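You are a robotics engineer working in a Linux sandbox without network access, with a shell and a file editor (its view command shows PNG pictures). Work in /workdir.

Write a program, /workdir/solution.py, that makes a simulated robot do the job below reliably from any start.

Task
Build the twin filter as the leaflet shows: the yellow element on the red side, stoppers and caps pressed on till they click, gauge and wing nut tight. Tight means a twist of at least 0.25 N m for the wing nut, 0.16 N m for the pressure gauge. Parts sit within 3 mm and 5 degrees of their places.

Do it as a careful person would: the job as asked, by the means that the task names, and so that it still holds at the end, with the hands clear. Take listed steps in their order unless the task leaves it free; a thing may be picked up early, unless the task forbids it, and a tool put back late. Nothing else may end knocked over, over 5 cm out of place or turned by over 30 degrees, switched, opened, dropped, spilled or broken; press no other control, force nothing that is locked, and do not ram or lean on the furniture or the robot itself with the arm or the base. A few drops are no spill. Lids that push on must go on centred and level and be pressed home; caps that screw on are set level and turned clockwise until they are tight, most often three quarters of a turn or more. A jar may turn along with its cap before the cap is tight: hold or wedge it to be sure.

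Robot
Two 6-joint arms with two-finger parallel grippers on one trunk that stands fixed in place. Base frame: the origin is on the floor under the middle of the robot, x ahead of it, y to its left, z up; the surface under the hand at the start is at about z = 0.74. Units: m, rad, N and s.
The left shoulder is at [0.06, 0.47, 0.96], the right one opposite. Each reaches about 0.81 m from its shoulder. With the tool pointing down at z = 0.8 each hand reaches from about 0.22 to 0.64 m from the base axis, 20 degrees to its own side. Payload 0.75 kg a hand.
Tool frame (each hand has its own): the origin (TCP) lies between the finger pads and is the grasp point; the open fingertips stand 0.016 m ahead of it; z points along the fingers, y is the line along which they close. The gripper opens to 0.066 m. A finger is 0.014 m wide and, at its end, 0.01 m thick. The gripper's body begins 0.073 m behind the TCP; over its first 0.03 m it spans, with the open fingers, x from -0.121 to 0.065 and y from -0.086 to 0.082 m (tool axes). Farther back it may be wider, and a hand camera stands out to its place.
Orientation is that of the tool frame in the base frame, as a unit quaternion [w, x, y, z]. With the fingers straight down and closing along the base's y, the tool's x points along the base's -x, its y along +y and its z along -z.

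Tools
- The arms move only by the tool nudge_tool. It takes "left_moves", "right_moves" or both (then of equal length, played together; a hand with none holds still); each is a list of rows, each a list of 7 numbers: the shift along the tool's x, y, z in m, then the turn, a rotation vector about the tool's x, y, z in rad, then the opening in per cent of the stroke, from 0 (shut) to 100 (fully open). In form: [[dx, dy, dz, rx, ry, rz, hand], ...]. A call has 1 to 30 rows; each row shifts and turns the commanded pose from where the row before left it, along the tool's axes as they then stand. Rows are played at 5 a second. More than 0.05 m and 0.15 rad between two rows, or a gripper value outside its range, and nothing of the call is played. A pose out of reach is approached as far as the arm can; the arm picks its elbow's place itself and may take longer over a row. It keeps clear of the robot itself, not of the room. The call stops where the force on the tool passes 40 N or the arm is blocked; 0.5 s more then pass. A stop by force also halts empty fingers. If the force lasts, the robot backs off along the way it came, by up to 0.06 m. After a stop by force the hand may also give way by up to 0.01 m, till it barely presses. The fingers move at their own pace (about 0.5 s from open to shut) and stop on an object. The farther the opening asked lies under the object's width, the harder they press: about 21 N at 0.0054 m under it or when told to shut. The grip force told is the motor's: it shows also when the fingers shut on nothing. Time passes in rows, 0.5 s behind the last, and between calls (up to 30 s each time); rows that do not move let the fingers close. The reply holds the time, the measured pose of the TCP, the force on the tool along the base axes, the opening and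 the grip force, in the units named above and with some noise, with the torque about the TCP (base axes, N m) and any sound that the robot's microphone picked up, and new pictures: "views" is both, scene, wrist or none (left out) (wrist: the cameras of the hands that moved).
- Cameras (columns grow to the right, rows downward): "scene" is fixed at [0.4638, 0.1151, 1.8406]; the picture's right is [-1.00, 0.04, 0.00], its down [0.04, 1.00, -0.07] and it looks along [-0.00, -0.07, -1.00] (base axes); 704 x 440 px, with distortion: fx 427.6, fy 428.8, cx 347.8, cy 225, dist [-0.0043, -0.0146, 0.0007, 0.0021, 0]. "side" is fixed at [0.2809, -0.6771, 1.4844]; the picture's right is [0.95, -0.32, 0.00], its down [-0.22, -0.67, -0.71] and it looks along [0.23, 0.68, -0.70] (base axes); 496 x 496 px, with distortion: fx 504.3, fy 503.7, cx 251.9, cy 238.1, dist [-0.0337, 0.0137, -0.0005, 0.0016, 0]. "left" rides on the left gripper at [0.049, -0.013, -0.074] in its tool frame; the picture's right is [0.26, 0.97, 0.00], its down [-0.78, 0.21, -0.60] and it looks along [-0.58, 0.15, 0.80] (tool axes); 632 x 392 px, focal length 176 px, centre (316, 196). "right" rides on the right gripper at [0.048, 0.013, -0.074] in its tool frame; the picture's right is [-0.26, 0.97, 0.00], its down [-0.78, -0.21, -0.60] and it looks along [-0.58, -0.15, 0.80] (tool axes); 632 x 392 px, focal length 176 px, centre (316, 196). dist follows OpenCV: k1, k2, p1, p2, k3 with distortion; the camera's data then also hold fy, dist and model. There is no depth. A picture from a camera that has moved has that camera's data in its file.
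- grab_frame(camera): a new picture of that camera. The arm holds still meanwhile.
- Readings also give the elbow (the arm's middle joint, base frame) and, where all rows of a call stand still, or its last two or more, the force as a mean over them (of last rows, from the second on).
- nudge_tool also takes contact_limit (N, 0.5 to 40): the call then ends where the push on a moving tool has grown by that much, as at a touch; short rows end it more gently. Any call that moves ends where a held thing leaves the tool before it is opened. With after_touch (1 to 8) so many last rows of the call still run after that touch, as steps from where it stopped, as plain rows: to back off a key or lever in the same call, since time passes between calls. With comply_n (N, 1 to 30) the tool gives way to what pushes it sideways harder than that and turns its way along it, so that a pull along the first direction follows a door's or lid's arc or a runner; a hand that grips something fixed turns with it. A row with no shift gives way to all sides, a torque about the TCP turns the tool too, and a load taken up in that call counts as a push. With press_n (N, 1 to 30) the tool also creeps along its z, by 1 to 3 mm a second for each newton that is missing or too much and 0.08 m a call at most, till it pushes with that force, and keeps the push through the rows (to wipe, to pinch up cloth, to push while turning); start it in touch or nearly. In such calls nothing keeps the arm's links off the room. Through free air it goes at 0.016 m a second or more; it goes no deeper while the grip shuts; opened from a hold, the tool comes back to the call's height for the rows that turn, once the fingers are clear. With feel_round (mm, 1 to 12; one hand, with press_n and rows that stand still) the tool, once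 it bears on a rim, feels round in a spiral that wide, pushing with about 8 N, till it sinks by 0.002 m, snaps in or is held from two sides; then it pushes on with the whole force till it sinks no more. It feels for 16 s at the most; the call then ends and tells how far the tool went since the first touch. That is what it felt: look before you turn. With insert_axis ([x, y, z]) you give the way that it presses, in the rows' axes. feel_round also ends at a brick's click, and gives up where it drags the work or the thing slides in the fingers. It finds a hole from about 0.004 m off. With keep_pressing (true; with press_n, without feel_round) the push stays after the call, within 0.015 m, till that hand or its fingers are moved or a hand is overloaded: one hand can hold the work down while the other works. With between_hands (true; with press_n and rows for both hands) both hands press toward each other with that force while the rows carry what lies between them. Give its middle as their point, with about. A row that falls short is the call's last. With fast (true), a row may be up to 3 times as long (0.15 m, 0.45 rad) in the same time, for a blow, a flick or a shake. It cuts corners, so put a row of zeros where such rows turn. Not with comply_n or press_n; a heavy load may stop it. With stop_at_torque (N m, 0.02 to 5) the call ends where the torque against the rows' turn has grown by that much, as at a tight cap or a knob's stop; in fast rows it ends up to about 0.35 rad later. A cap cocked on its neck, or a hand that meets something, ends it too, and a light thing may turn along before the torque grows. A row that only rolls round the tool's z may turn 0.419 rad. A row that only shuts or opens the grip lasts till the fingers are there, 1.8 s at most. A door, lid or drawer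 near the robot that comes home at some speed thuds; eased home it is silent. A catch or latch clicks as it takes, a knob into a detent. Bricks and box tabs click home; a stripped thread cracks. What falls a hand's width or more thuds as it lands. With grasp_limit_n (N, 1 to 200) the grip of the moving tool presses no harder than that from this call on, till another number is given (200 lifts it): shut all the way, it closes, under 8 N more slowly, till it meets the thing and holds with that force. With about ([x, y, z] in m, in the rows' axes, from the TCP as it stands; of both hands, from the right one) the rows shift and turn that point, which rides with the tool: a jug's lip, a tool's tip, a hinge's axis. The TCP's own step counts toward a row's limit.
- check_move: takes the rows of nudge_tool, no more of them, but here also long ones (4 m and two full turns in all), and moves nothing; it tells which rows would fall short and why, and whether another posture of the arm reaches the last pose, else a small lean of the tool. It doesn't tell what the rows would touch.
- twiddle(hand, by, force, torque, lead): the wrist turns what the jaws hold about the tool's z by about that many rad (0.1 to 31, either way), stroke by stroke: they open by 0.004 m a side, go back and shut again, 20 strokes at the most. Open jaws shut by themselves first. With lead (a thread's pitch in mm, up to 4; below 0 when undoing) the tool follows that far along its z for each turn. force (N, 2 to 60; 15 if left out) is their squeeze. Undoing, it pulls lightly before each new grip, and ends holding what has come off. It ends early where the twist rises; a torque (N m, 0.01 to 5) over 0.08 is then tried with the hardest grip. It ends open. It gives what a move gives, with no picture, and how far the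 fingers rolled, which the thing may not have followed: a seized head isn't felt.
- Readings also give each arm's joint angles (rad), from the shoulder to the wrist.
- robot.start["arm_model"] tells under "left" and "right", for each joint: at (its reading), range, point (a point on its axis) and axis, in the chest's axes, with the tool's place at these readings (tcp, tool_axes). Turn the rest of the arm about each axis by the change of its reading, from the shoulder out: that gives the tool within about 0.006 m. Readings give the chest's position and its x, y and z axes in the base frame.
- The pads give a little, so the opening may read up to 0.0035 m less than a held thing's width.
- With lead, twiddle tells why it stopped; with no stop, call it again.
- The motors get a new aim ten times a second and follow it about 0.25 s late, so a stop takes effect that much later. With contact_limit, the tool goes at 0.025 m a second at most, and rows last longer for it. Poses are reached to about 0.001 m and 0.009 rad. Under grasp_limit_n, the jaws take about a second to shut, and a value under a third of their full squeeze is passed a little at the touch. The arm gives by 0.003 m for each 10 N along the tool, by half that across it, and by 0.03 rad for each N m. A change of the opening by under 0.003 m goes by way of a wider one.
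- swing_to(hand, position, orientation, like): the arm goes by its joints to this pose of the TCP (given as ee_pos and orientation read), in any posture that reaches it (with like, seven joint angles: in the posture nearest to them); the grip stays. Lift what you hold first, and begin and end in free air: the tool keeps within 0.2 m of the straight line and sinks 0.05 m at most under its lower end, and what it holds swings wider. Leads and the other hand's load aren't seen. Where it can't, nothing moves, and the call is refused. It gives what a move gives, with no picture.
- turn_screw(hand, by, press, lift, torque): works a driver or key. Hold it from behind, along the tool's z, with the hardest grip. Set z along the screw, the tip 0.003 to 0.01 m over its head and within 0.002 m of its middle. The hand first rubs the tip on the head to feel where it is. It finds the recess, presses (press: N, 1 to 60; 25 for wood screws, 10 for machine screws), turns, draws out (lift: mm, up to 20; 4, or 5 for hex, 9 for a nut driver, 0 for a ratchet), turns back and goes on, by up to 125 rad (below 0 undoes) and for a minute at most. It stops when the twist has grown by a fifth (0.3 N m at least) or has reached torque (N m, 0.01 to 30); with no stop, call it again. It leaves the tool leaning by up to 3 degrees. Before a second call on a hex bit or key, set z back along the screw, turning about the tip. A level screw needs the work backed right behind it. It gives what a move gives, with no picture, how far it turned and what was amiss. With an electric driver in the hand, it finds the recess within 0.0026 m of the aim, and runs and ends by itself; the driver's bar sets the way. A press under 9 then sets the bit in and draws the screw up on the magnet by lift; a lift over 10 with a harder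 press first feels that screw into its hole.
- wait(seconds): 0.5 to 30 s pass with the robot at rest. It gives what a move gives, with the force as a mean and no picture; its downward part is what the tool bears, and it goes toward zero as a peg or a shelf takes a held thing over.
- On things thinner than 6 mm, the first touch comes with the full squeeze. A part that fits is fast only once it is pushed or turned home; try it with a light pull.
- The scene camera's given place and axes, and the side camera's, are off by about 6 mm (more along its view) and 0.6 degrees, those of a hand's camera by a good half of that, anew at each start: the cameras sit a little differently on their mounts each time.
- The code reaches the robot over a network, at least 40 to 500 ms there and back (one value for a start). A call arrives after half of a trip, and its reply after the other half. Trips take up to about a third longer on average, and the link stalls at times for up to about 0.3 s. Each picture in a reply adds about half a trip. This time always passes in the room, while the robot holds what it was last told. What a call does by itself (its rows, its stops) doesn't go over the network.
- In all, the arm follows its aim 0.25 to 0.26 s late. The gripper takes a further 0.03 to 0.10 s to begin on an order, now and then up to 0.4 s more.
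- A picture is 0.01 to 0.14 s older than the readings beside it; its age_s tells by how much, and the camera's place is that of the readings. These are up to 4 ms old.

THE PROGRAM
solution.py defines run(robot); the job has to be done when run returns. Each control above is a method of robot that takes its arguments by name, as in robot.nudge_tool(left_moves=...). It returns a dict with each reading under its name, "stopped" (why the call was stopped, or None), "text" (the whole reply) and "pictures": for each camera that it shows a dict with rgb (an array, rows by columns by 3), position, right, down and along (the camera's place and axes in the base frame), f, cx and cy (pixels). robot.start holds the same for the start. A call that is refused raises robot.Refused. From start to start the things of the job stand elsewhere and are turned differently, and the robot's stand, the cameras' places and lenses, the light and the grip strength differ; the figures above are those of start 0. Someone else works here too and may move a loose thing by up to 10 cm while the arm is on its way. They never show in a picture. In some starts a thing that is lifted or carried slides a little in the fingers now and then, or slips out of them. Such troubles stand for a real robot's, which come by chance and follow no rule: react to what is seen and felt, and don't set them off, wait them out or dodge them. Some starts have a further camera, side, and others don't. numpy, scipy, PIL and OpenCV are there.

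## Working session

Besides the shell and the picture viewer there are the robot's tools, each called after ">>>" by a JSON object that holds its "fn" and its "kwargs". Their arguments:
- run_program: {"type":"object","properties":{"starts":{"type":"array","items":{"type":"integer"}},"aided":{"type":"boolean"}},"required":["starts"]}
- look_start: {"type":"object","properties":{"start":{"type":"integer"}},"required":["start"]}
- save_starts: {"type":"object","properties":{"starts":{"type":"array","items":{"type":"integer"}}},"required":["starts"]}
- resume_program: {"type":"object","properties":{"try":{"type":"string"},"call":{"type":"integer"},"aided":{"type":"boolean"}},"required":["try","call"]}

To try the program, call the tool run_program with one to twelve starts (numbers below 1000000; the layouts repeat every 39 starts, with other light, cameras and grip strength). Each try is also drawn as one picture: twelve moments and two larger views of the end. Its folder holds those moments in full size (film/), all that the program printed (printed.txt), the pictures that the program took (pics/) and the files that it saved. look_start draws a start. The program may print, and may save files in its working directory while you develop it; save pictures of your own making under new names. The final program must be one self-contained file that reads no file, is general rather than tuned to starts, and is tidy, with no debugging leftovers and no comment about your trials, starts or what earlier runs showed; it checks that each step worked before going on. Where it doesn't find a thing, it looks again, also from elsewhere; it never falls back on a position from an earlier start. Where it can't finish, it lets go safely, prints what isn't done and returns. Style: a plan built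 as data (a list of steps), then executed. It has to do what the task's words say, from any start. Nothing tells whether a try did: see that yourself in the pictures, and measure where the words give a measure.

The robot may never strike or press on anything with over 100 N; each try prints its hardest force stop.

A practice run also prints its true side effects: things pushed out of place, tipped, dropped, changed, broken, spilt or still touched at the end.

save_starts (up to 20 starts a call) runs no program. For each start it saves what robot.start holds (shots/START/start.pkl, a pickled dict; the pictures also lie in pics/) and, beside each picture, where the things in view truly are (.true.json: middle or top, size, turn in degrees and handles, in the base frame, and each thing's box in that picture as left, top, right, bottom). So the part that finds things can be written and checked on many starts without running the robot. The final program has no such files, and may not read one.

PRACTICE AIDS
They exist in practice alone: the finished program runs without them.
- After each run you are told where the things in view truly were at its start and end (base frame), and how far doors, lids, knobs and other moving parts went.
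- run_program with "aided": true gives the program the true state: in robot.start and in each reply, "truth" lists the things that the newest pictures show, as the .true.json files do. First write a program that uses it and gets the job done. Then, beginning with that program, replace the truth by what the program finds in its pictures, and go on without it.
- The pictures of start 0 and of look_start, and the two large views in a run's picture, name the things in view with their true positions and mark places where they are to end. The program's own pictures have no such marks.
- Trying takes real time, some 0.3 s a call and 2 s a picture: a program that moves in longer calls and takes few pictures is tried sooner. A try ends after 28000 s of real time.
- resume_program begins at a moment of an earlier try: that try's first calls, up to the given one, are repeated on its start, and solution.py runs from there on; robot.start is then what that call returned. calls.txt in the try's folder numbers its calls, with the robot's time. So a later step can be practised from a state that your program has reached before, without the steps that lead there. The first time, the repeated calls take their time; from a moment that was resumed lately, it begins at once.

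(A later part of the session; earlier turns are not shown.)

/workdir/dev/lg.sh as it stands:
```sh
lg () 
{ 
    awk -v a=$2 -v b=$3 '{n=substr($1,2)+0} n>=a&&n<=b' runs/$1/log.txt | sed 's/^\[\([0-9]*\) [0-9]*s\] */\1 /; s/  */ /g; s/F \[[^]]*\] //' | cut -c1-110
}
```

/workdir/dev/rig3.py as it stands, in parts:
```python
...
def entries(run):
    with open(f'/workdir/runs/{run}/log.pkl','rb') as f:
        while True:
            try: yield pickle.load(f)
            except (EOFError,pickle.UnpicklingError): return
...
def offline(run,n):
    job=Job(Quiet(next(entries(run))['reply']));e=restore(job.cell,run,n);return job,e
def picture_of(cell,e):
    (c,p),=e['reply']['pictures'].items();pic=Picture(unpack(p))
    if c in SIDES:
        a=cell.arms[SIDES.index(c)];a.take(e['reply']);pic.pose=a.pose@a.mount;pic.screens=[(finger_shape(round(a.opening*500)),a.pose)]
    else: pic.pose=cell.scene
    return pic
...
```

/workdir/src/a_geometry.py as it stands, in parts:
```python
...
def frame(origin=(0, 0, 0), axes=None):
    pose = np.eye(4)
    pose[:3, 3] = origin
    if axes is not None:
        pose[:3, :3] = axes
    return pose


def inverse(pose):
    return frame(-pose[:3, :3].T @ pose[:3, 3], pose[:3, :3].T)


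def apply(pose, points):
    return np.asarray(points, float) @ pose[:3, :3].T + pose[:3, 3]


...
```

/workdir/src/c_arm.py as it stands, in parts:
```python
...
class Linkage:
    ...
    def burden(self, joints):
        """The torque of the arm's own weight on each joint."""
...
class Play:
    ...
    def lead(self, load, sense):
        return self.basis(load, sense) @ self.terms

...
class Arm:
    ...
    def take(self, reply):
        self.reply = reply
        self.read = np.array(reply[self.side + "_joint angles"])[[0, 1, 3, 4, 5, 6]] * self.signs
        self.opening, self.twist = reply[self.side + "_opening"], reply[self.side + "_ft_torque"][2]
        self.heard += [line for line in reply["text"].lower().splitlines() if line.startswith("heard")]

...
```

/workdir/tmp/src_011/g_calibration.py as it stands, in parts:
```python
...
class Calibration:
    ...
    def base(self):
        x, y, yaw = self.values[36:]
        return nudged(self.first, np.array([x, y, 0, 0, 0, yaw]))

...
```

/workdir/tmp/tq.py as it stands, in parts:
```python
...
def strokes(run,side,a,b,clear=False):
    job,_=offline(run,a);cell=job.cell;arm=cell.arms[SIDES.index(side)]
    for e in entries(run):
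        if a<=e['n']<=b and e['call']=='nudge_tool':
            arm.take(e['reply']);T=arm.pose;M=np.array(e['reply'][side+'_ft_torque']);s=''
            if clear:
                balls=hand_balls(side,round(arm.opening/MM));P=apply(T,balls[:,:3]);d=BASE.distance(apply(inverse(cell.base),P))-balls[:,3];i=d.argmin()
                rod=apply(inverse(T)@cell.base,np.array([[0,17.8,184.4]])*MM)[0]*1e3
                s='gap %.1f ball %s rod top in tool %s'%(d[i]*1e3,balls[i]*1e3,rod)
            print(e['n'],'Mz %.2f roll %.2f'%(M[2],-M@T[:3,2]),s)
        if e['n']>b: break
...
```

```bash
cd /workdir && source dev/lg.sh; grep -n -E "pop|snap" runs/012*/log.txt | sed 's/runs.012_//; s/log.txt:[0-9]*://' | cut -c1-70 | grep -B1 -A1 pop; n=$(grep -h pop runs/012_start1*/log.txt | head -1); echo $n; lg 012_start10 180 193 | grep -v "base 0\|held 0"; cat > tmp/dbg.py <<'E'
import sys; sys.path[:0]=['/workdir/dev']
from rig3 import *
job,_=offline('012_start13',1014);cell=job.cell;arm=cell.arms[1]
seat=cell.base@PLAN[-1].seat
for e in entries('012_start13'):
    if 1012<=e['n']<=1019:
        arm.take(e['reply']);print(e['n'],apply(inverse(seat),apply(arm.pose,PAD))*1e3,'lag',(arm.nominal.inverse(e['ctx']['right']['cmd'])-e['ctx']['right']['read'])*1e3,np.round(e['reply']['right_contact_force']),arm.opening,len(e['args'].get('right_moves',[])))
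    if e['n']>1019: break
E
python tmp/dbg.py
```

```text
start1/[265 588s] TEXT ['heard: snap']
start1/[266 589s] TEXT ['heard: pop']
start1/[300 652s] TEXT ['heard: snap']
start10/[190 419s] TEXT ['heard: snap']
start10/[191 420s] TEXT ['heard: pop']
start10/[223 480s] TEXT ['heard: snap']
[266 589s] TEXT ['heard: pop']
180 hover [-0.1 1. 19.8] tilt 0.0 op 22.6 true [-0.3 1.6 19.5] tilt 1
182 hover [-0.5 -0.2 19.2] tilt 0.0 op 22.6 true [-1.2 -0.4 18.5] tilt 1
183 to 14 [-0.9 -1.1 13.7] tilt 0.3 op 22.6 
184 to 11 [ 0.4 1. 10. ] tilt 0.1 op 22.6 
185 to 8 [0.6 0.1 4.9] tilt 0.1 op 22.6 
186 to 5 [0.7 0.9 4.4] tilt 0.1 op 22.6 
187 to 2 [0.4 0.6 2.7] tilt 0.2 op 22.6 
188 to -1 [0. 0.8 2.5] tilt 0.2 op 22.6 
189 to -2 [-1.7 1.8 2.4] tilt 0.6 op 22.6 
190 TEXT ['heard: snap']
190 F 6 [-0.9 0.7 1.7] tilt 0.6 op 22.6 
191 TEXT ['heard: pop']
193 DONE press the red cap on the red port true [-0.3 0.6 1.5] tilt 0 ([0.378, 0.031], -93.0)
1012 [-18.4 -72.5 377.3] lag [  3.8 -59.3  33.3  -3.3 -20.4  -2.1] [1. 2. 5.] 0.0658 30
1013 [ 1.6 -2.6 25.1] lag [  0.5 -21.5  44.1   4.  -20.4  -6.2] [-2. -1.  1.] 0.0658 29
1014 [ 1.6 -2.6 25.1] lag [  1.  -20.9  23.    2.  -18.5  -4.4] [-2. -2.  1.] 0.0658 1
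1015 [-2.5  0.8 29.6] lag [  1.  -20.9  23.    2.  -18.5  -4.4] [-10. -11.  -4.] 0.0658 3
1016 [-2.1  1.5 28.6] lag [  2.4 -22.8  24.1  -0.1 -21.6   2.9] [ 5.  6. -1.] 0.0658 3
1017 [-2.1  1.5 28.6] lag [  2.4 -63.8  38.7   1.  -21.4  -0.1] [6. 8. 1.] 0.0658 3
1018 [-2.1  1.5 29.7] lag [  2.4 -63.9  43.9   3.9 -26.5  -2.1] [ 7. 10.  1.] 0.0658 3
1019 [-3.1  4.  72.1] lag [  2.4 -61.9  49.    3.9 -31.5  -6.2] [-10. -13.  -6.] 0.0658 8
```

```bash
cd /workdir && cat > tmp/dbg.py <<'E'
import sys; sys.path[:0]=['/workdir/dev']
from rig3 import *
job,_=offline('012_start13',1014);cell=job.cell;arm=cell.arms[1]
E=[e for e in entries('012_start13') if 1012<=e['n']<=1020]
for e,f in zip(E,E[1:]):
    arm.take(e['reply']);c=f['ctx']['right'];arm.play.terms=c['play'][0];L=arm.linkage.burden(arm.joints)/STIFFNESS
    print(e['n'],'read',arm.read[1:3]*1e3,'cmd',arm.nominal.inverse(c['cmd'])[1:3]*1e3,'sense',e['ctx']['right']['sense'][1:3],'model -/+',arm.play.lead(L,-np.ones(6))[1:3]*1e3,arm.play.lead(L,np.ones(6))[1:3]*1e3,[l[:150] for l in e['reply']['text'].split('\n') if 'allow' in l])
E
python tmp/dbg.py
```

```text
1012 read [201. 726.] cmd [179.5 770.1] sense [1. 1.] model -/+ [-53.3  24.2] [-18.4  38.3] ["right joints allow a turn about the tool's z of: [1.745, -4.189]"]
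1013 read [726. 831.] cmd [705.1 854. ] sense [1. 1.] model -/+ [-64.1  12.2] [-21.3  26.8] ["right joints allow a turn about the tool's z of: [3.84, -2.094]"]
1014 read [726. 831.] cmd [705.1 854. ] sense [1. 1.] model -/+ [-64.1  12.2] [-21.3  26.8] ["right joints allow a turn about the tool's z of: [3.84, -2.094]"]
1015 read [728. 812.] cmd [705.2 836.1] sense [ 1. -1.] model -/+ [-64.2  12.2] [-21.3  26.8] ["right joints allow a turn about the tool's z of: [3.84, -2.094]"]
1016 read [726. 819.] cmd [662.2 857.7] sense [-1.  1.] model -/+ [-64.1  12.1] [-21.3  26.8] ["right joints allow a turn about the tool's z of: [3.84, -2.094]"]
1017 read [726. 819.] cmd [662.1 862.9] sense [-1.  1.] model -/+ [-64.1  12.1] [-21.3  26.8] ["right joints allow a turn about the tool's z of: [3.84, -2.094]"]
1018 read [724. 819.] cmd [662.1 868. ] sense [-1.  1.] model -/+ [-64.1  12.1] [-21.3  26.8] ["right joints allow a turn about the tool's z of: [3.84, -2.094]"]
1019 read [747. 635.] cmd [729.8 647.8] sense [ 1. -1.] model -/+ [-61.9  12.7] [-19.   27.2] ["right joints allow a turn about the tool's z of: [3.84, -2.094]"]
```

```bash
cd /workdir && cat > tmp/dbg.py <<'E'
import sys; sys.path[:0]=['/workdir/dev']
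from rig3 import *
R=[]
for run in ('012_start1','012_start10','012_start11','012_start13'):
    job,_=offline(run,100);cell=job.cell;prev=None
    for e in entries(run):
        e['reply'].pop('pictures',None)
        if prev and prev['call']=='nudge_tool' and prev['n']>60:
            side='left' if 'left_moves' in prev['args'] else 'right';arm=cell.arms[SIDES.index(side)];rows=np.array(prev['args'][side+'_moves'])
            c0,c1=prev['ctx'][side],e['ctx'][side]
            learned=not np.allclose(c0['play'][0],c1['play'][0])
            if learned and len(rows)>=3:
                cmd=c0['cmd']
                for r in rows: cmd=cmd@frame(r[:3],rot(r[3:6]))
                arm.take(prev['reply']);arm.play.terms=c0['play'][0];s=c0['sense']
                res=(arm.nominal.inverse(cmd)-arm.read-arm.play.lead(arm.linkage.burden(arm.joints)/STIFFNESS,s))*s
                before=cmd@inverse(frame(rows[-3][:3],rot(rows[-3][3:6])));last=np.abs(arm.nominal.inverse(cmd)-arm.nominal.inverse(before))
                R.append((len(rows),res,last,np.abs(arm.read-c0['read'])))
        prev=e
for name,sel in (('short',lambda n:n<=4),('mid',lambda n:4<n<=10),('long',lambda n:n>10)):
    X=[r for r in R if sel(r[0])];res=np.array([r[1] for r in X])*1e3;print(name,len(X),'mean',res.mean(0),'sd',res.std(0))
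res=np.array([r[1] for r in R if r[0]>6])*1e3;last=np.array([r[2] for r in R if r[0]>6])*1e3
for lo,hi in((0,3),(3,10),(10,30),(30,60),(60,300)):
    m=(last>=lo)&(last<hi);print(lo,hi,m.sum(0),(res*m).sum(0)/m.sum(0),np.sqrt((res**2*m).sum(0)/m.sum(0)))
E
python tmp/dbg.py
```

```text
short 320 mean [-0.1  0.2  0.   0.2 -0.2  0.2] sd [1.7 3.3 6.2 3.1 4.9 4.1]
mid 268 mean [-0.6  0.5 -0.5 -0.1  0.1  0.4] sd [ 3.2  6.5 10.   4.3  6.5  6. ]
long 441 mean [0.5 0.2 0.  0.1 0.3 0.2] sd [ 5.5  6.9 11.6  6.   6.9  8.9]
0 3 [124  15  31 131  18  50] [-1.  -2.6 -2.3 -0.6 -1.5 -1. ] [2.6 6.8 9.2 3.7 5.8 4.7]
3 10 [ 56  67  52 147  57  65] [ 1.   0.3  0.  -0.7 -0.5  0.9] [5.1 7.7 7.4 5.3 6.4 6.3]
10 30 [166 220 203 205 280 119] [ 0.4  0.9 -1.6  0.5 -0.1 -1. ] [ 4.1  6.6 10.4  4.9  6.3  7.5]
30 60 [124 178 189  83 162 139] [ 0.6 -0.2  1.5  0.   1.3  0.5] [ 5.1  7.2 12.7  7.8  7.9  8.2]
60 300 [118 108 113  22  71 215] [0.5 0.3 0.9 5.6 0.4 1.2] [ 7.9  7.9 13.8 10.4  8.3  9.7]
```

```bash
cd /workdir; ls; wc -l src/*.py; ls dev runs | head -80; cat solution.py
```

```text
dev
pics
runs
shots
solution.py
src
start0
tmp
   104 src/a_geometry.py
   114 src/b_shapes.py
   266 src/c_arm.py
   259 src/d_fitting.py
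   187 src/e_parts.py
   216 src/ee_finding.py
   127 src/f_space.py
    62 src/g_calibration.py
   111 src/h_grasps.py
   235 src/i_cell.py
   325 src/j_handling.py
   134 src/k_planning.py
   155 src/l_job.py
  2295 total
dev:
__pycache__
ba.py
common.py
data.py
lg.sh
names.py
pics.py
probe1.py
probe2.py
probe3.py
rig.py
rig2.py
rig3.py
scr.py
view.py
x0.py

runs:
003_start3
005_start37
005_start9
006_start11
006_start3
006_start5
007_start11
007_start3
008_start11
008_start29
008_start3
008_start5
009_start25
009_start26
009_start33
010_start25
010_start26
010_start31
010_start33
010_start65
011_start0
011_start1
011_start2
011_start3
011_start4
011_start5
011_start6
011_start7
012_start1
012_start10
012_start11
012_start13
import sys; sys.path[:0]=['/workdir/dev','/workdir/src']
import rig3
def run(robot): rig3.main(robot)
```

```bash
cd /workdir; cat src/a_geometry.py src/b_shapes.py
```

```text
import math
from copy import copy
from dataclasses import dataclass
from functools import lru_cache
from itertools import chain, combinations

import cv2
import numpy as np
from scipy.sparse.csgraph import dijkstra
from scipy.spatial import ConvexHull
from scipy.spatial.transform import Rotation

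MM = 0.001
DEG = math.pi / 180
UP = np.array([0.0, 0.0, 1.0])
TABLE = 0.74
SIDES = ("left", "right")


# ---------------------------------------------------------------- rigid motions

def rot(vector):
    return cv2.Rodrigues(np.asarray(vector, float).reshape(3, 1))[0]


def rotvec(matrix):
    return Rotation.from_matrix(matrix).as_rotvec()


def rot_z(angle):
    c, s = math.cos(angle), math.sin(angle)
    return np.array([[c, -s, 0], [s, c, 0], [0, 0, 1]])


def frame(origin=(0, 0, 0), axes=None):
    pose = np.eye(4)
    pose[:3, 3] = origin
    if axes is not None:
        pose[:3, :3] = axes
    return pose


def inverse(pose):
    return frame(-pose[:3, :3].T @ pose[:3, 3], pose[:3, :3].T)


def apply(pose, points):
    return np.asarray(points, float) @ pose[:3, :3].T + pose[:3, 3]


def shifted(pose, shift):
    return frame(pose[:3, 3] + shift, pose[:3, :3])


def nudged(pose, twist):
    """The pose shifted by twist[:3] and turned about its own origin by twist[3:]."""
    return frame(pose[:3, 3] + twist[:3], rot(twist[3:]) @ pose[:3, :3])


def offset(start, end):
    """The twist that takes start to end, see nudged."""
    return np.r_[end[:3, 3] - start[:3, 3], rotvec(end[:3, :3] @ start[:3, :3].T)]


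def norm(vector):
    return float(np.linalg.norm(vector))


def unit(vector):
    return np.asarray(vector, float) / max(norm(vector), 1e-12)


def skew(v):
    return np.array([[0, -v[2], v[1]], [v[2], 0, -v[0]], [-v[1], v[0], 0.0]])


def lever(arm):
    """Maps a twist about one point to the same motion about a point that lies arm away."""
    matrix = np.eye(6)
    matrix[:3, 3:] = -skew(arm)
    return matrix


def turn_between(start, end):
    """The smallest turn, as a rotation vector, that takes one direction to the other."""
    axis = np.cross(start, end)
    return unit(axis) * math.atan2(norm(axis), float(np.dot(start, end)))


def wrap(angle, period=2 * math.pi):
    return (angle + period / 2) % period - period / 2


def heading(vector):
    return math.atan2(vector[1], vector[0])


def tilt(pose):
    return math.acos(max(-1.0, min(1.0, pose[2, 2])))


def spread(shift, turn):
    """The covariance of a twist, from standard deviations in mm and degrees."""
    return np.diag(np.r_[np.broadcast_to(shift, 3) * MM, np.broadcast_to(turn, 3) * DEG] ** 2)
from a_geometry import *  #dev


# ---------------------------------------------------------------- shapes

class Shape:
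    """A body of upright round and convex pieces. Sizes are given in mm.

    rounds: (x, y, radius, bore radius, bottom, top); slabs: (outline, bottom, top), the
    outline counter-clockwise; marks: polylines that show as edges but hide nothing;
    lumps: corner lists of convex pieces that hide but show no edges.
    """

    def __init__(self, rounds=(), slabs=(), marks=(), lumps=(), pitch=3.0):
        self.rounds = np.array(rounds, float).reshape(-1, 6) * MM
        self.slabs = [(np.array(outline, float) * MM, low * MM, high * MM) for outline, low, high in slabs]
        self.pitch = pitch * MM
        lines, circles = [np.array(mark, float) * MM for mark in marks], []
        for outline, low, high in self.slabs:
            loop = np.vstack([outline, outline[:1]])
            lines += [np.c_[loop, np.full(len(loop), z)] for z in (low, high)]
            lines += [np.array([[x, y, low], [x, y, high]]) for x, y in outline if high - low > 2 * self.pitch]
        for x, y, radius, bore, low, high in self.rounds:
            heights = (low, high) if high - low > 1.5 * MM else (high,)
            circles += [(x, y, r, z) for r in (radius, bore) if r > 0 for z in heights]
        samples = [self.along(a, b) for line in lines for a, b in zip(line, line[1:])]
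        samples += [self.around(*circle) for circle in circles]
        self.points = np.vstack([points for points, _ in samples])
        self.tangents = np.vstack([tangents for _, tangents in samples])
        self.low, self.high = self.points.min(0), self.points.max(0)
        self.middle = (self.low + self.high) / 2
        self.reach = float(np.linalg.norm(self.points - self.middle, axis=1).max())
        self.lumps = [np.array(lump, float) * MM for lump in lumps]
        hulls = [np.unique(ConvexHull(lump).equations.round(7), axis=0) for lump in self.lumps]
        pieces = [self.faces(*slab) for slab in self.slabs] + [(hull[:, :3], -hull[:, 3]) for hull in hulls]
        self.normals = np.vstack([normals for normals, _ in pieces] + [np.zeros((0, 3))])
        self.limits = np.concatenate([limits for _, limits in pieces] + [[]])[:, None]
        self.pieces = np.cumsum([0] + [len(limits) for _, limits in pieces])[:-1]

    def along(self, start, end):
        count = max(1, int(norm(end - start) / self.pitch / 1.5))
        share = (np.arange(count)[:, None] + 0.5) / count
        return start + share * (end - start), np.tile(unit(end - start), (count, 1))

    def around(self, x, y, radius, z):
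        count = max(12, int(2 * math.pi * radius / self.pitch))
        angle = np.arange(count) * 2 * math.pi / count
        cos, sin = np.cos(angle), np.sin(angle)
        return np.c_[x + radius * cos, y + radius * sin, np.full(count, z)], np.c_[-sin, cos, 0 * cos]

    @staticmethod
    def faces(outline, low, high):
        side = np.roll(outline, -1, 0) - outline
        normals = np.c_[side[:, 1], -side[:, 0], np.zeros(len(side))] / np.linalg.norm(side, axis=1)[:, None]
        return np.vstack([normals, UP, -UP]), np.r_[(normals[:, :2] * outline).sum(1), high, -low]

    def edges(self, eye):
        """Points and tangents of all edges, the round pieces' outlines from this eye included."""
        points, tangents = [self.points], [self.tangents]
        for x, y, radius, _, low, high in self.rounds:
            if high - low < 3.5 * MM:
                continue
            away = eye[:2] - (x, y)
            half = math.acos(min(1.0, radius / max(norm(away), 1e-6)))
            for angle in (heading(away) - half, heading(away) + half):
                foot = np.array([x + radius * math.cos(angle), y + radius * math.sin(angle), low])
                line = self.along(foot, foot + UP * (high - low))
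                points.append(line[0])
                tangents.append(line[1])
        return np.vstack(points), np.vstack(tangents)

    def hides(self, points, eye, grow=-0.3 * MM):
        """Which of the points the body, grown by that much, hides from the eye."""
        ray = eye - points
        ray = np.where(np.abs(ray) < 1e-9, 1e-9, ray)
        hidden = np.zeros(len(points), bool)
        if len(self.pieces):
            rate = self.normals @ ray.T + 1e-13
            step = (self.limits + grow - self.normals @ points.T) / rate
            enter = np.maximum.reduceat(np.where(rate < 0, step, 0), self.pieces)
            leave = np.minimum.reduceat(np.where(rate < 0, 1, step), self.pieces)
            hidden |= (np.minimum(leave, 1) > np.maximum(enter, 0)).any(0)
        if len(self.rounds):
            x, y, radius, bore, low, high = self.rounds.T[:, :, None]
            dx, dy = points[:, 0] - x, points[:, 1] - y
            flat = ray[:, 0] ** 2 + ray[:, 1] ** 2
            nearest = -(dx * ray[:, 0] + dy * ray[:, 1]) / flat
            miss = (dx ** 2 + dy ** 2) / flat - nearest ** 2
            outer = np.sqrt(((radius + grow) ** 2 / flat - miss).clip(0))
            inner = np.sqrt((((bore > 0) * (bore - grow).clip(0)) ** 2 / flat - miss).clip(0))
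            bottom, top = (low - grow - points[:, 2]) / ray[:, 2], (high + grow - points[:, 2]) / ray[:, 2]
            enter = np.maximum(np.minimum(bottom, top), nearest - outer).clip(0)
            leave = np.minimum(np.maximum(bottom, top), nearest + outer).clip(None, 1)
            hidden |= ((leave > enter) & ((enter < nearest - inner) | (leave > nearest + inner))).any(0)
        return hidden

    def distance(self, points):
        """How far each point lies from the body, bores counted as filled; below 0 inside."""
        best = np.full(len(points), 1.0)
        for piece in np.split(self.normals @ points.T - self.limits, self.pieces)[1:]:
            best = np.minimum(best, piece.max(0))
        for x, y, radius, _, low, high in self.rounds:
            side = np.hypot(points[:, 0] - x, points[:, 1] - y) - radius
            end = np.maximum(low - points[:, 2], points[:, 2] - high)
            best = np.minimum(best, np.hypot(side.clip(0), end.clip(0)) + np.maximum(side, end).clip(None, 0))
        return best


def box(x0, x1, y0, y1, corner=0.0):
    if not corner:
        return [(x0, y0), (x1, y0), (x1, y1), (x0, y1)]
    c = corner
    return [(x0 + c, y0), (x1 - c, y0), (x1, y0 + c), (x1, y1 - c),
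            (x1 - c, y1), (x0 + c, y1), (x0, y1 - c), (x0, y0 + c)]
```

```bash
cd /workdir; cat src/c_arm.py
```

```text
from b_shapes import *  #dev


# ---------------------------------------------------------------- the arms

SHOULDER = np.array([0.06, 0.47, 0.0])
UPPER_ARM = np.array([0.0596, 0.0, 0.3])
FOREARM = 0.3
HAND = 0.1997
STROKE = 0.066
JOINT_LOW = np.array([-2.9, -1.7, 0.42, -2.9, 0.1, -2.97])
JOINT_HIGH = np.array([2.9, 1.17, 2.95, 2.9, 2.14, 2.97])
STIFFNESS = np.array([43.0, 265.0, 227.0, 10.0, 37.0, 10.4])
LINK_WEIGHTS = (7.8, 10.9, 11.3)
ROW_SHIFT, ROW_TURN, MOST_ROWS = 0.045, 0.14, 30


class Trouble(Exception):
    """A step did not go as planned; it may be tried again."""


class Lost(Trouble):
    """Things may no longer be where they were thought to be."""


def turns(axis, angles):
    """A stack of rotations about one of the coordinate axes."""
    cos, sin = np.cos(angles), np.sin(angles)
    a, b = (axis + 1) % 3, (axis + 2) % 3
    stack = np.zeros(np.shape(angles) + (3, 3))
    stack[..., axis, axis] = 1
    stack[..., a, a], stack[..., a, b], stack[..., b, a], stack[..., b, b] = cos, -sin, sin, cos
    return stack


def frames(origins, axes):
    origins = np.asarray(origins, float)
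    stack = np.zeros(np.broadcast_shapes(origins.shape[:-1], axes.shape[:-2]) + (4, 4))
    stack[..., :3, :3], stack[..., :3, 3], stack[..., 3, 3] = axes, origins, 1
    return stack


def pointing(azimuth, lean):
    """Tool axes for fingers that point down, leaning towards the azimuth, and close level."""
    return turns(2, azimuth) @ np.diag([-1.0, 1.0, -1.0]) @ turns(1, -np.asarray(lean, float))


class Linkage:
    """The geometry of one arm. Joint vectors and poses may come in stacks."""

    def __init__(self, root):
        self.root, self.shoulder = root, root[:3, 3]

    def links(self, joints):
        """Elbow, wrist, tool pose and the six joint axes."""
        link, axes = self.root[:3, :3], []
        for index, axis in enumerate((2, 1, 1, 2, 1, 2)):
            link = link @ turns(axis, joints[..., index])
            axes.append(link[..., axis])
            if index == 1:
                elbow = self.shoulder + link @ UPPER_ARM
        wrist = elbow + FOREARM * axes[3]
        return elbow, wrist, frames(wrist + HAND * axes[5], link), np.stack(axes, -2)

    def forward(self, joints):
        return self.links(joints)[2]

    def inverse(self, poses):
        """Joint angles for tool poses, elbow up; a wrist out of reach gives a straight elbow."""
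        poses = inverse(self.root) @ poses
        x, y, z = np.moveaxis(poses[..., :3, 3] - HAND * poses[..., :3, 2], -1, 0)
        upper, kink = norm(UPPER_ARM), math.atan2(UPPER_ARM[0], UPPER_ARM[2])
        bend = np.arccos(((x * x + y * y + z * z - upper ** 2 - FOREARM ** 2) / (2 * upper * FOREARM)).clip(-1, 1))
        waist = np.arctan2(y, x)
        lift = np.arctan2(np.hypot(x, y), z) - np.arctan2(FOREARM * np.sin(bend), upper + FOREARM * np.cos(bend))
        rest = np.swapaxes(turns(2, waist) @ turns(1, lift + bend), -1, -2) @ poses[..., :3, :3]
        return np.stack([waist, lift - kink, bend + kink, np.arctan2(rest[..., 1, 2], rest[..., 0, 2]),
                         np.arccos(rest[..., 2, 2].clip(-1, 1)), np.arctan2(rest[..., 2, 1], -rest[..., 2, 0])], -1)

    def jacobian(self, joints):
        """The tool's twist for each joint's turn, one joint a column."""
        elbow, wrist, tool, axes = self.links(joints)
        pivots = np.array([self.shoulder, self.shoulder, elbow, wrist, wrist, wrist])
        return np.c_[np.cross(axes, tool[:3, 3] - pivots), axes].T

    def burden(self, joints):
        """The torque of the arm's own weight on each joint."""
        elbow, wrist, tool, axes = self.links(joints)
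        pivots = np.array([self.shoulder, self.shoulder, elbow, wrist, wrist, wrist])
        centres = (0.24 * self.shoulder + 0.76 * elbow, (elbow + wrist) / 2, apply(tool, (-0.01, 0, -0.11)))
        torque = np.zeros(6)
        for centre, weight, carriers in zip(centres, LINK_WEIGHTS, (2, 3, 6)):
            torque[:carriers] -= weight * np.cross(axes, centre - pivots)[:carriers, 2]
        return torque


class Play:
    """Learns how far each joint's command has to lead the joint, for sag and for friction.

    The lead is: drift + sag * load + sense * (friction + growth * |load|). A Kalman filter keeps
    these terms, and with them the error of the commanded pose, which the robot does not tell.
    """

    def __init__(self):
        drift, sag = [0, 0, 5e-3, 0, 0, 0], [0, -0.5, -0.5, -0.1, -0.1, 0]
        friction, growth = [3.5e-3, 12e-3, 4e-3, 3.5e-3, 4.5e-3, 3.5e-3], [0, 0.25, 0.3, 0.1, 0.1, 0]
        self.terms = np.r_[drift, sag, friction, growth]
        doubt = np.r_[[0.002] * 3, [0.01] * 3, [3e-3] * 6, [0.2] * 6, 1e-3, 4e-3, 3e-3, [1.5e-3] * 3, [0.1] * 6]
        self.cov = np.diag(doubt ** 2)

    @staticmethod
    def basis(load, sense):
        return np.hstack([np.eye(6), np.diag(load), np.diag(sense), np.diag(sense * np.abs(load))])

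    def lead(self, load, sense):
        return self.basis(load, sense) @ self.terms

    def forget_command(self):
        self.cov[:6], self.cov[:, :6] = 0, 0
        self.cov[:6, :6] = spread(5, 1)

    def sure(self):
        return np.trace(self.cov[:3, :3]) < (6 * MM) ** 2

    def learn(self, lead, load, sense, travel, jacobian):
        """Takes in the lead seen after a free move; gives the twist by which the command is off."""
        self.cov[6:12, 6:12] += np.eye(6) * 3e-3 ** 2 * min(1.0, 0.02 + norm(travel))
        basis = self.basis(load, sense)
        rows = np.hstack([-np.linalg.inv(jacobian), basis])
        scatter = np.where(np.abs(travel) > 2e-3, 2e-3, 6e-3)
        gain = self.cov @ rows.T @ np.linalg.inv(rows @ self.cov @ rows.T + np.diag(scatter ** 2))
        change = gain @ (lead - basis @ self.terms)
        self.cov -= gain @ rows @ self.cov
        self.terms += change[6:]
        return change[:6]


class Arm:
    """Moves one arm along joint paths. Joints and poses are the true ones: readings plus offsets."""

    def __init__(self, robot, side):
        self.robot, self.side = robot, side
        sign = 1 if side == "left" else -1
        self.linkage = self.nominal = Linkage(frame(np.round(robot.start["chest position"], 2) + SHOULDER * (1, sign, 1)))
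        self.signs = np.array([-sign, 1, 1, -sign, 1, -sign])
        right, down = np.array([0.256 * sign, 0.9667, 0]), np.array([-0.7757, 0.2056 * sign, -0.5966])
        axes = Rotation.from_matrix(np.array([right, down, np.cross(right, down)]).T).as_matrix()
        self.mount = frame((0.0486, -0.013 * sign, -0.074), axes)
        self.offsets, self.sense, self.play = np.zeros(6), np.zeros(6), Play()
        self.jaws, self.heard = STROKE, []
        self.part = self.held = self.grasp = None
        self.take(robot.start)
        self.command = self.nominal.forward(self.read)

    def take(self, reply):
        self.reply = reply
        self.read = np.array(reply[self.side + "_joint angles"])[[0, 1, 3, 4, 5, 6]] * self.signs
        self.opening, self.twist = reply[self.side + "_opening"], reply[self.side + "_ft_torque"][2]
        self.heard += [line for line in reply["text"].lower().splitlines() if line.startswith("heard")]

    @property
    def joints(self):
        return self.read + self.offsets

    @property
    def pose(self):
        return self.linkage.forward(self.joints)

    def solve(self, poses):
        return self.linkage.inverse(poses)

    def room(self, joints):
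        """How far the joints are from the nearest end of their ranges; below 0 out of reach."""
        read = joints - self.offsets
        return np.minimum(np.minimum(read - JOINT_LOW, JOINT_HIGH - read).min(-1), joints[..., 2] - JOINT_LOW[2])

    def aim(self, joints, sense):
        """The joint command under which the arm comes to rest at these joints."""
        return joints - self.offsets + self.play.lead(self.linkage.burden(joints) / STIFFNESS, sense)

    def lag(self):
        """How far each joint stands behind its command, beyond its play."""
        return self.nominal.inverse(self.command) - self.aim(self.joints, self.sense)

    def send(self, aims, views="none", **options):
        """Plays joint commands as rows of tool moves; a stop ends them with Trouble."""
        poses, last = [], self.command
        for goal in self.nominal.forward(np.array(aims)):
            twist = offset(last, goal)
            count = math.ceil(max(norm(twist[:3]) / ROW_SHIFT, norm(twist[3:]) / ROW_TURN, 1e-3))
            poses += [nudged(last, twist * (index + 1) / count) for index in range(count)]
            last = goal
        while poses:
            batch, poses = [self.command] + poses[:MOST_ROWS], poses[MOST_ROWS:]
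            steps = [inverse(start) @ end for start, end in zip(batch, batch[1:])]
            rows = [np.r_[step[:3, 3], rotvec(step[:3, :3]), 100 * self.jaws / STROKE].tolist() for step in steps]
            try:
                self.take(self.robot.nudge_tool(**{self.side + "_moves": rows}, views=views, **options))
            except self.robot.Refused as refusal:
                raise Trouble(f"the {self.side} arm refused a move: {refusal}") from refusal
            self.command = batch[-1]
            if "out of reach" in self.reply["text"] and not self.reply["stopped"]:
                self.command = self.nominal.forward(self.aim(self.joints, self.sense))
                self.play.forget_command()
            if self.reply["stopped"]:
                self.command, self.sense = self.nominal.forward(self.read), np.zeros(6)
                self.play.forget_command()
                raise Lost(f"the {self.side} arm was stopped: {self.reply['stopped']}")

    def follow(self, path, wrench=None, free=True, **options):
        """Goes through the joint waypoints, taking up each joint's play before it turns back.

        A wrench (force and torque about the TCP) is what the tool is to exert meanwhile.
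        """
        start = here = self.joints
        aims = []
        for index, goal in enumerate(path):
            sense = np.where(np.abs(goal - here) > 1e-3, np.sign(goal - here), self.sense)
            if index == 0 and norm(sense - self.sense) > 0 and len(path) > 1:
                aims.append(self.aim(here, sense))
            self.sense, here = sense, goal
            aims.append(self.aim(goal, sense))
            if wrench is not None:
                aims[-1] += self.linkage.jacobian(goal).T @ wrench / STIFFNESS
        self.send(aims + aims[-1:] * 2, **options)
        if free and wrench is None and (np.abs(self.lag()).max() < 0.06 or not self.play.sure()):
            aimed, reach = self.nominal.inverse(self.command), self.command[:3, 3] - self.nominal.shoulder
            twist = self.play.learn(aimed - self.read, self.linkage.burden(self.joints) / STIFFNESS, self.sense,
                                    self.joints - start, lever(-reach) @ self.nominal.jacobian(aimed))
            self.command = nudged(self.command, lever(reach) @ twist)

    def line(self, goal, pitch=0.01, start=None):
        """Joint waypoints for a straight move of the tool."""
        start = self.pose if start is None else start
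        twist = offset(start, goal)
        count = math.ceil(max(norm(twist[:3]), 0.15 * norm(twist[3:]), 1e-6) / pitch)
        return self.solve(np.array([nudged(start, twist * (index + 1) / count) for index in range(count)]))

    def glide(self, goal, pitch=0.01, **options):
        path = self.line(goal, pitch)
        if self.room(path).min() < -0.06:
            raise Trouble(f"the {self.side} arm cannot reach that far")
        self.follow(path, **options)

    def lift(self, rise):
        """Goes straight up, as far as the arm can."""
        path = self.line(shifted(self.pose, UP * rise))
        path = path[np.cumprod(self.room(path) > min(-0.03, self.room(self.joints))).astype(bool)]
        if len(path):
            self.follow(path)

    def settle(self, goal, within=0.8 * MM, point=(0, 0, 0), tries=6):
        """Corrects the pose till that point of the tool is where it should be; gives the miss."""
        for attempt in range(tries + 1):
            miss = norm(apply(goal, point) - apply(self.pose, point))
            if attempt == tries or (miss < within and norm(offset(self.pose, goal)[3:]) < 0.6 * DEG):
                return miss
            self.glide(goal)

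    def stay(self, rows=1, **options):
        self.send([self.nominal.inverse(self.command)] * rows, **options)

    def grip(self, width, **options):
        """Opens or shuts the jaws where the arm stands and waits till they are there."""
        self.jaws = min(max(width, 0.0), STROKE)
        self.stay(3, **options)
```

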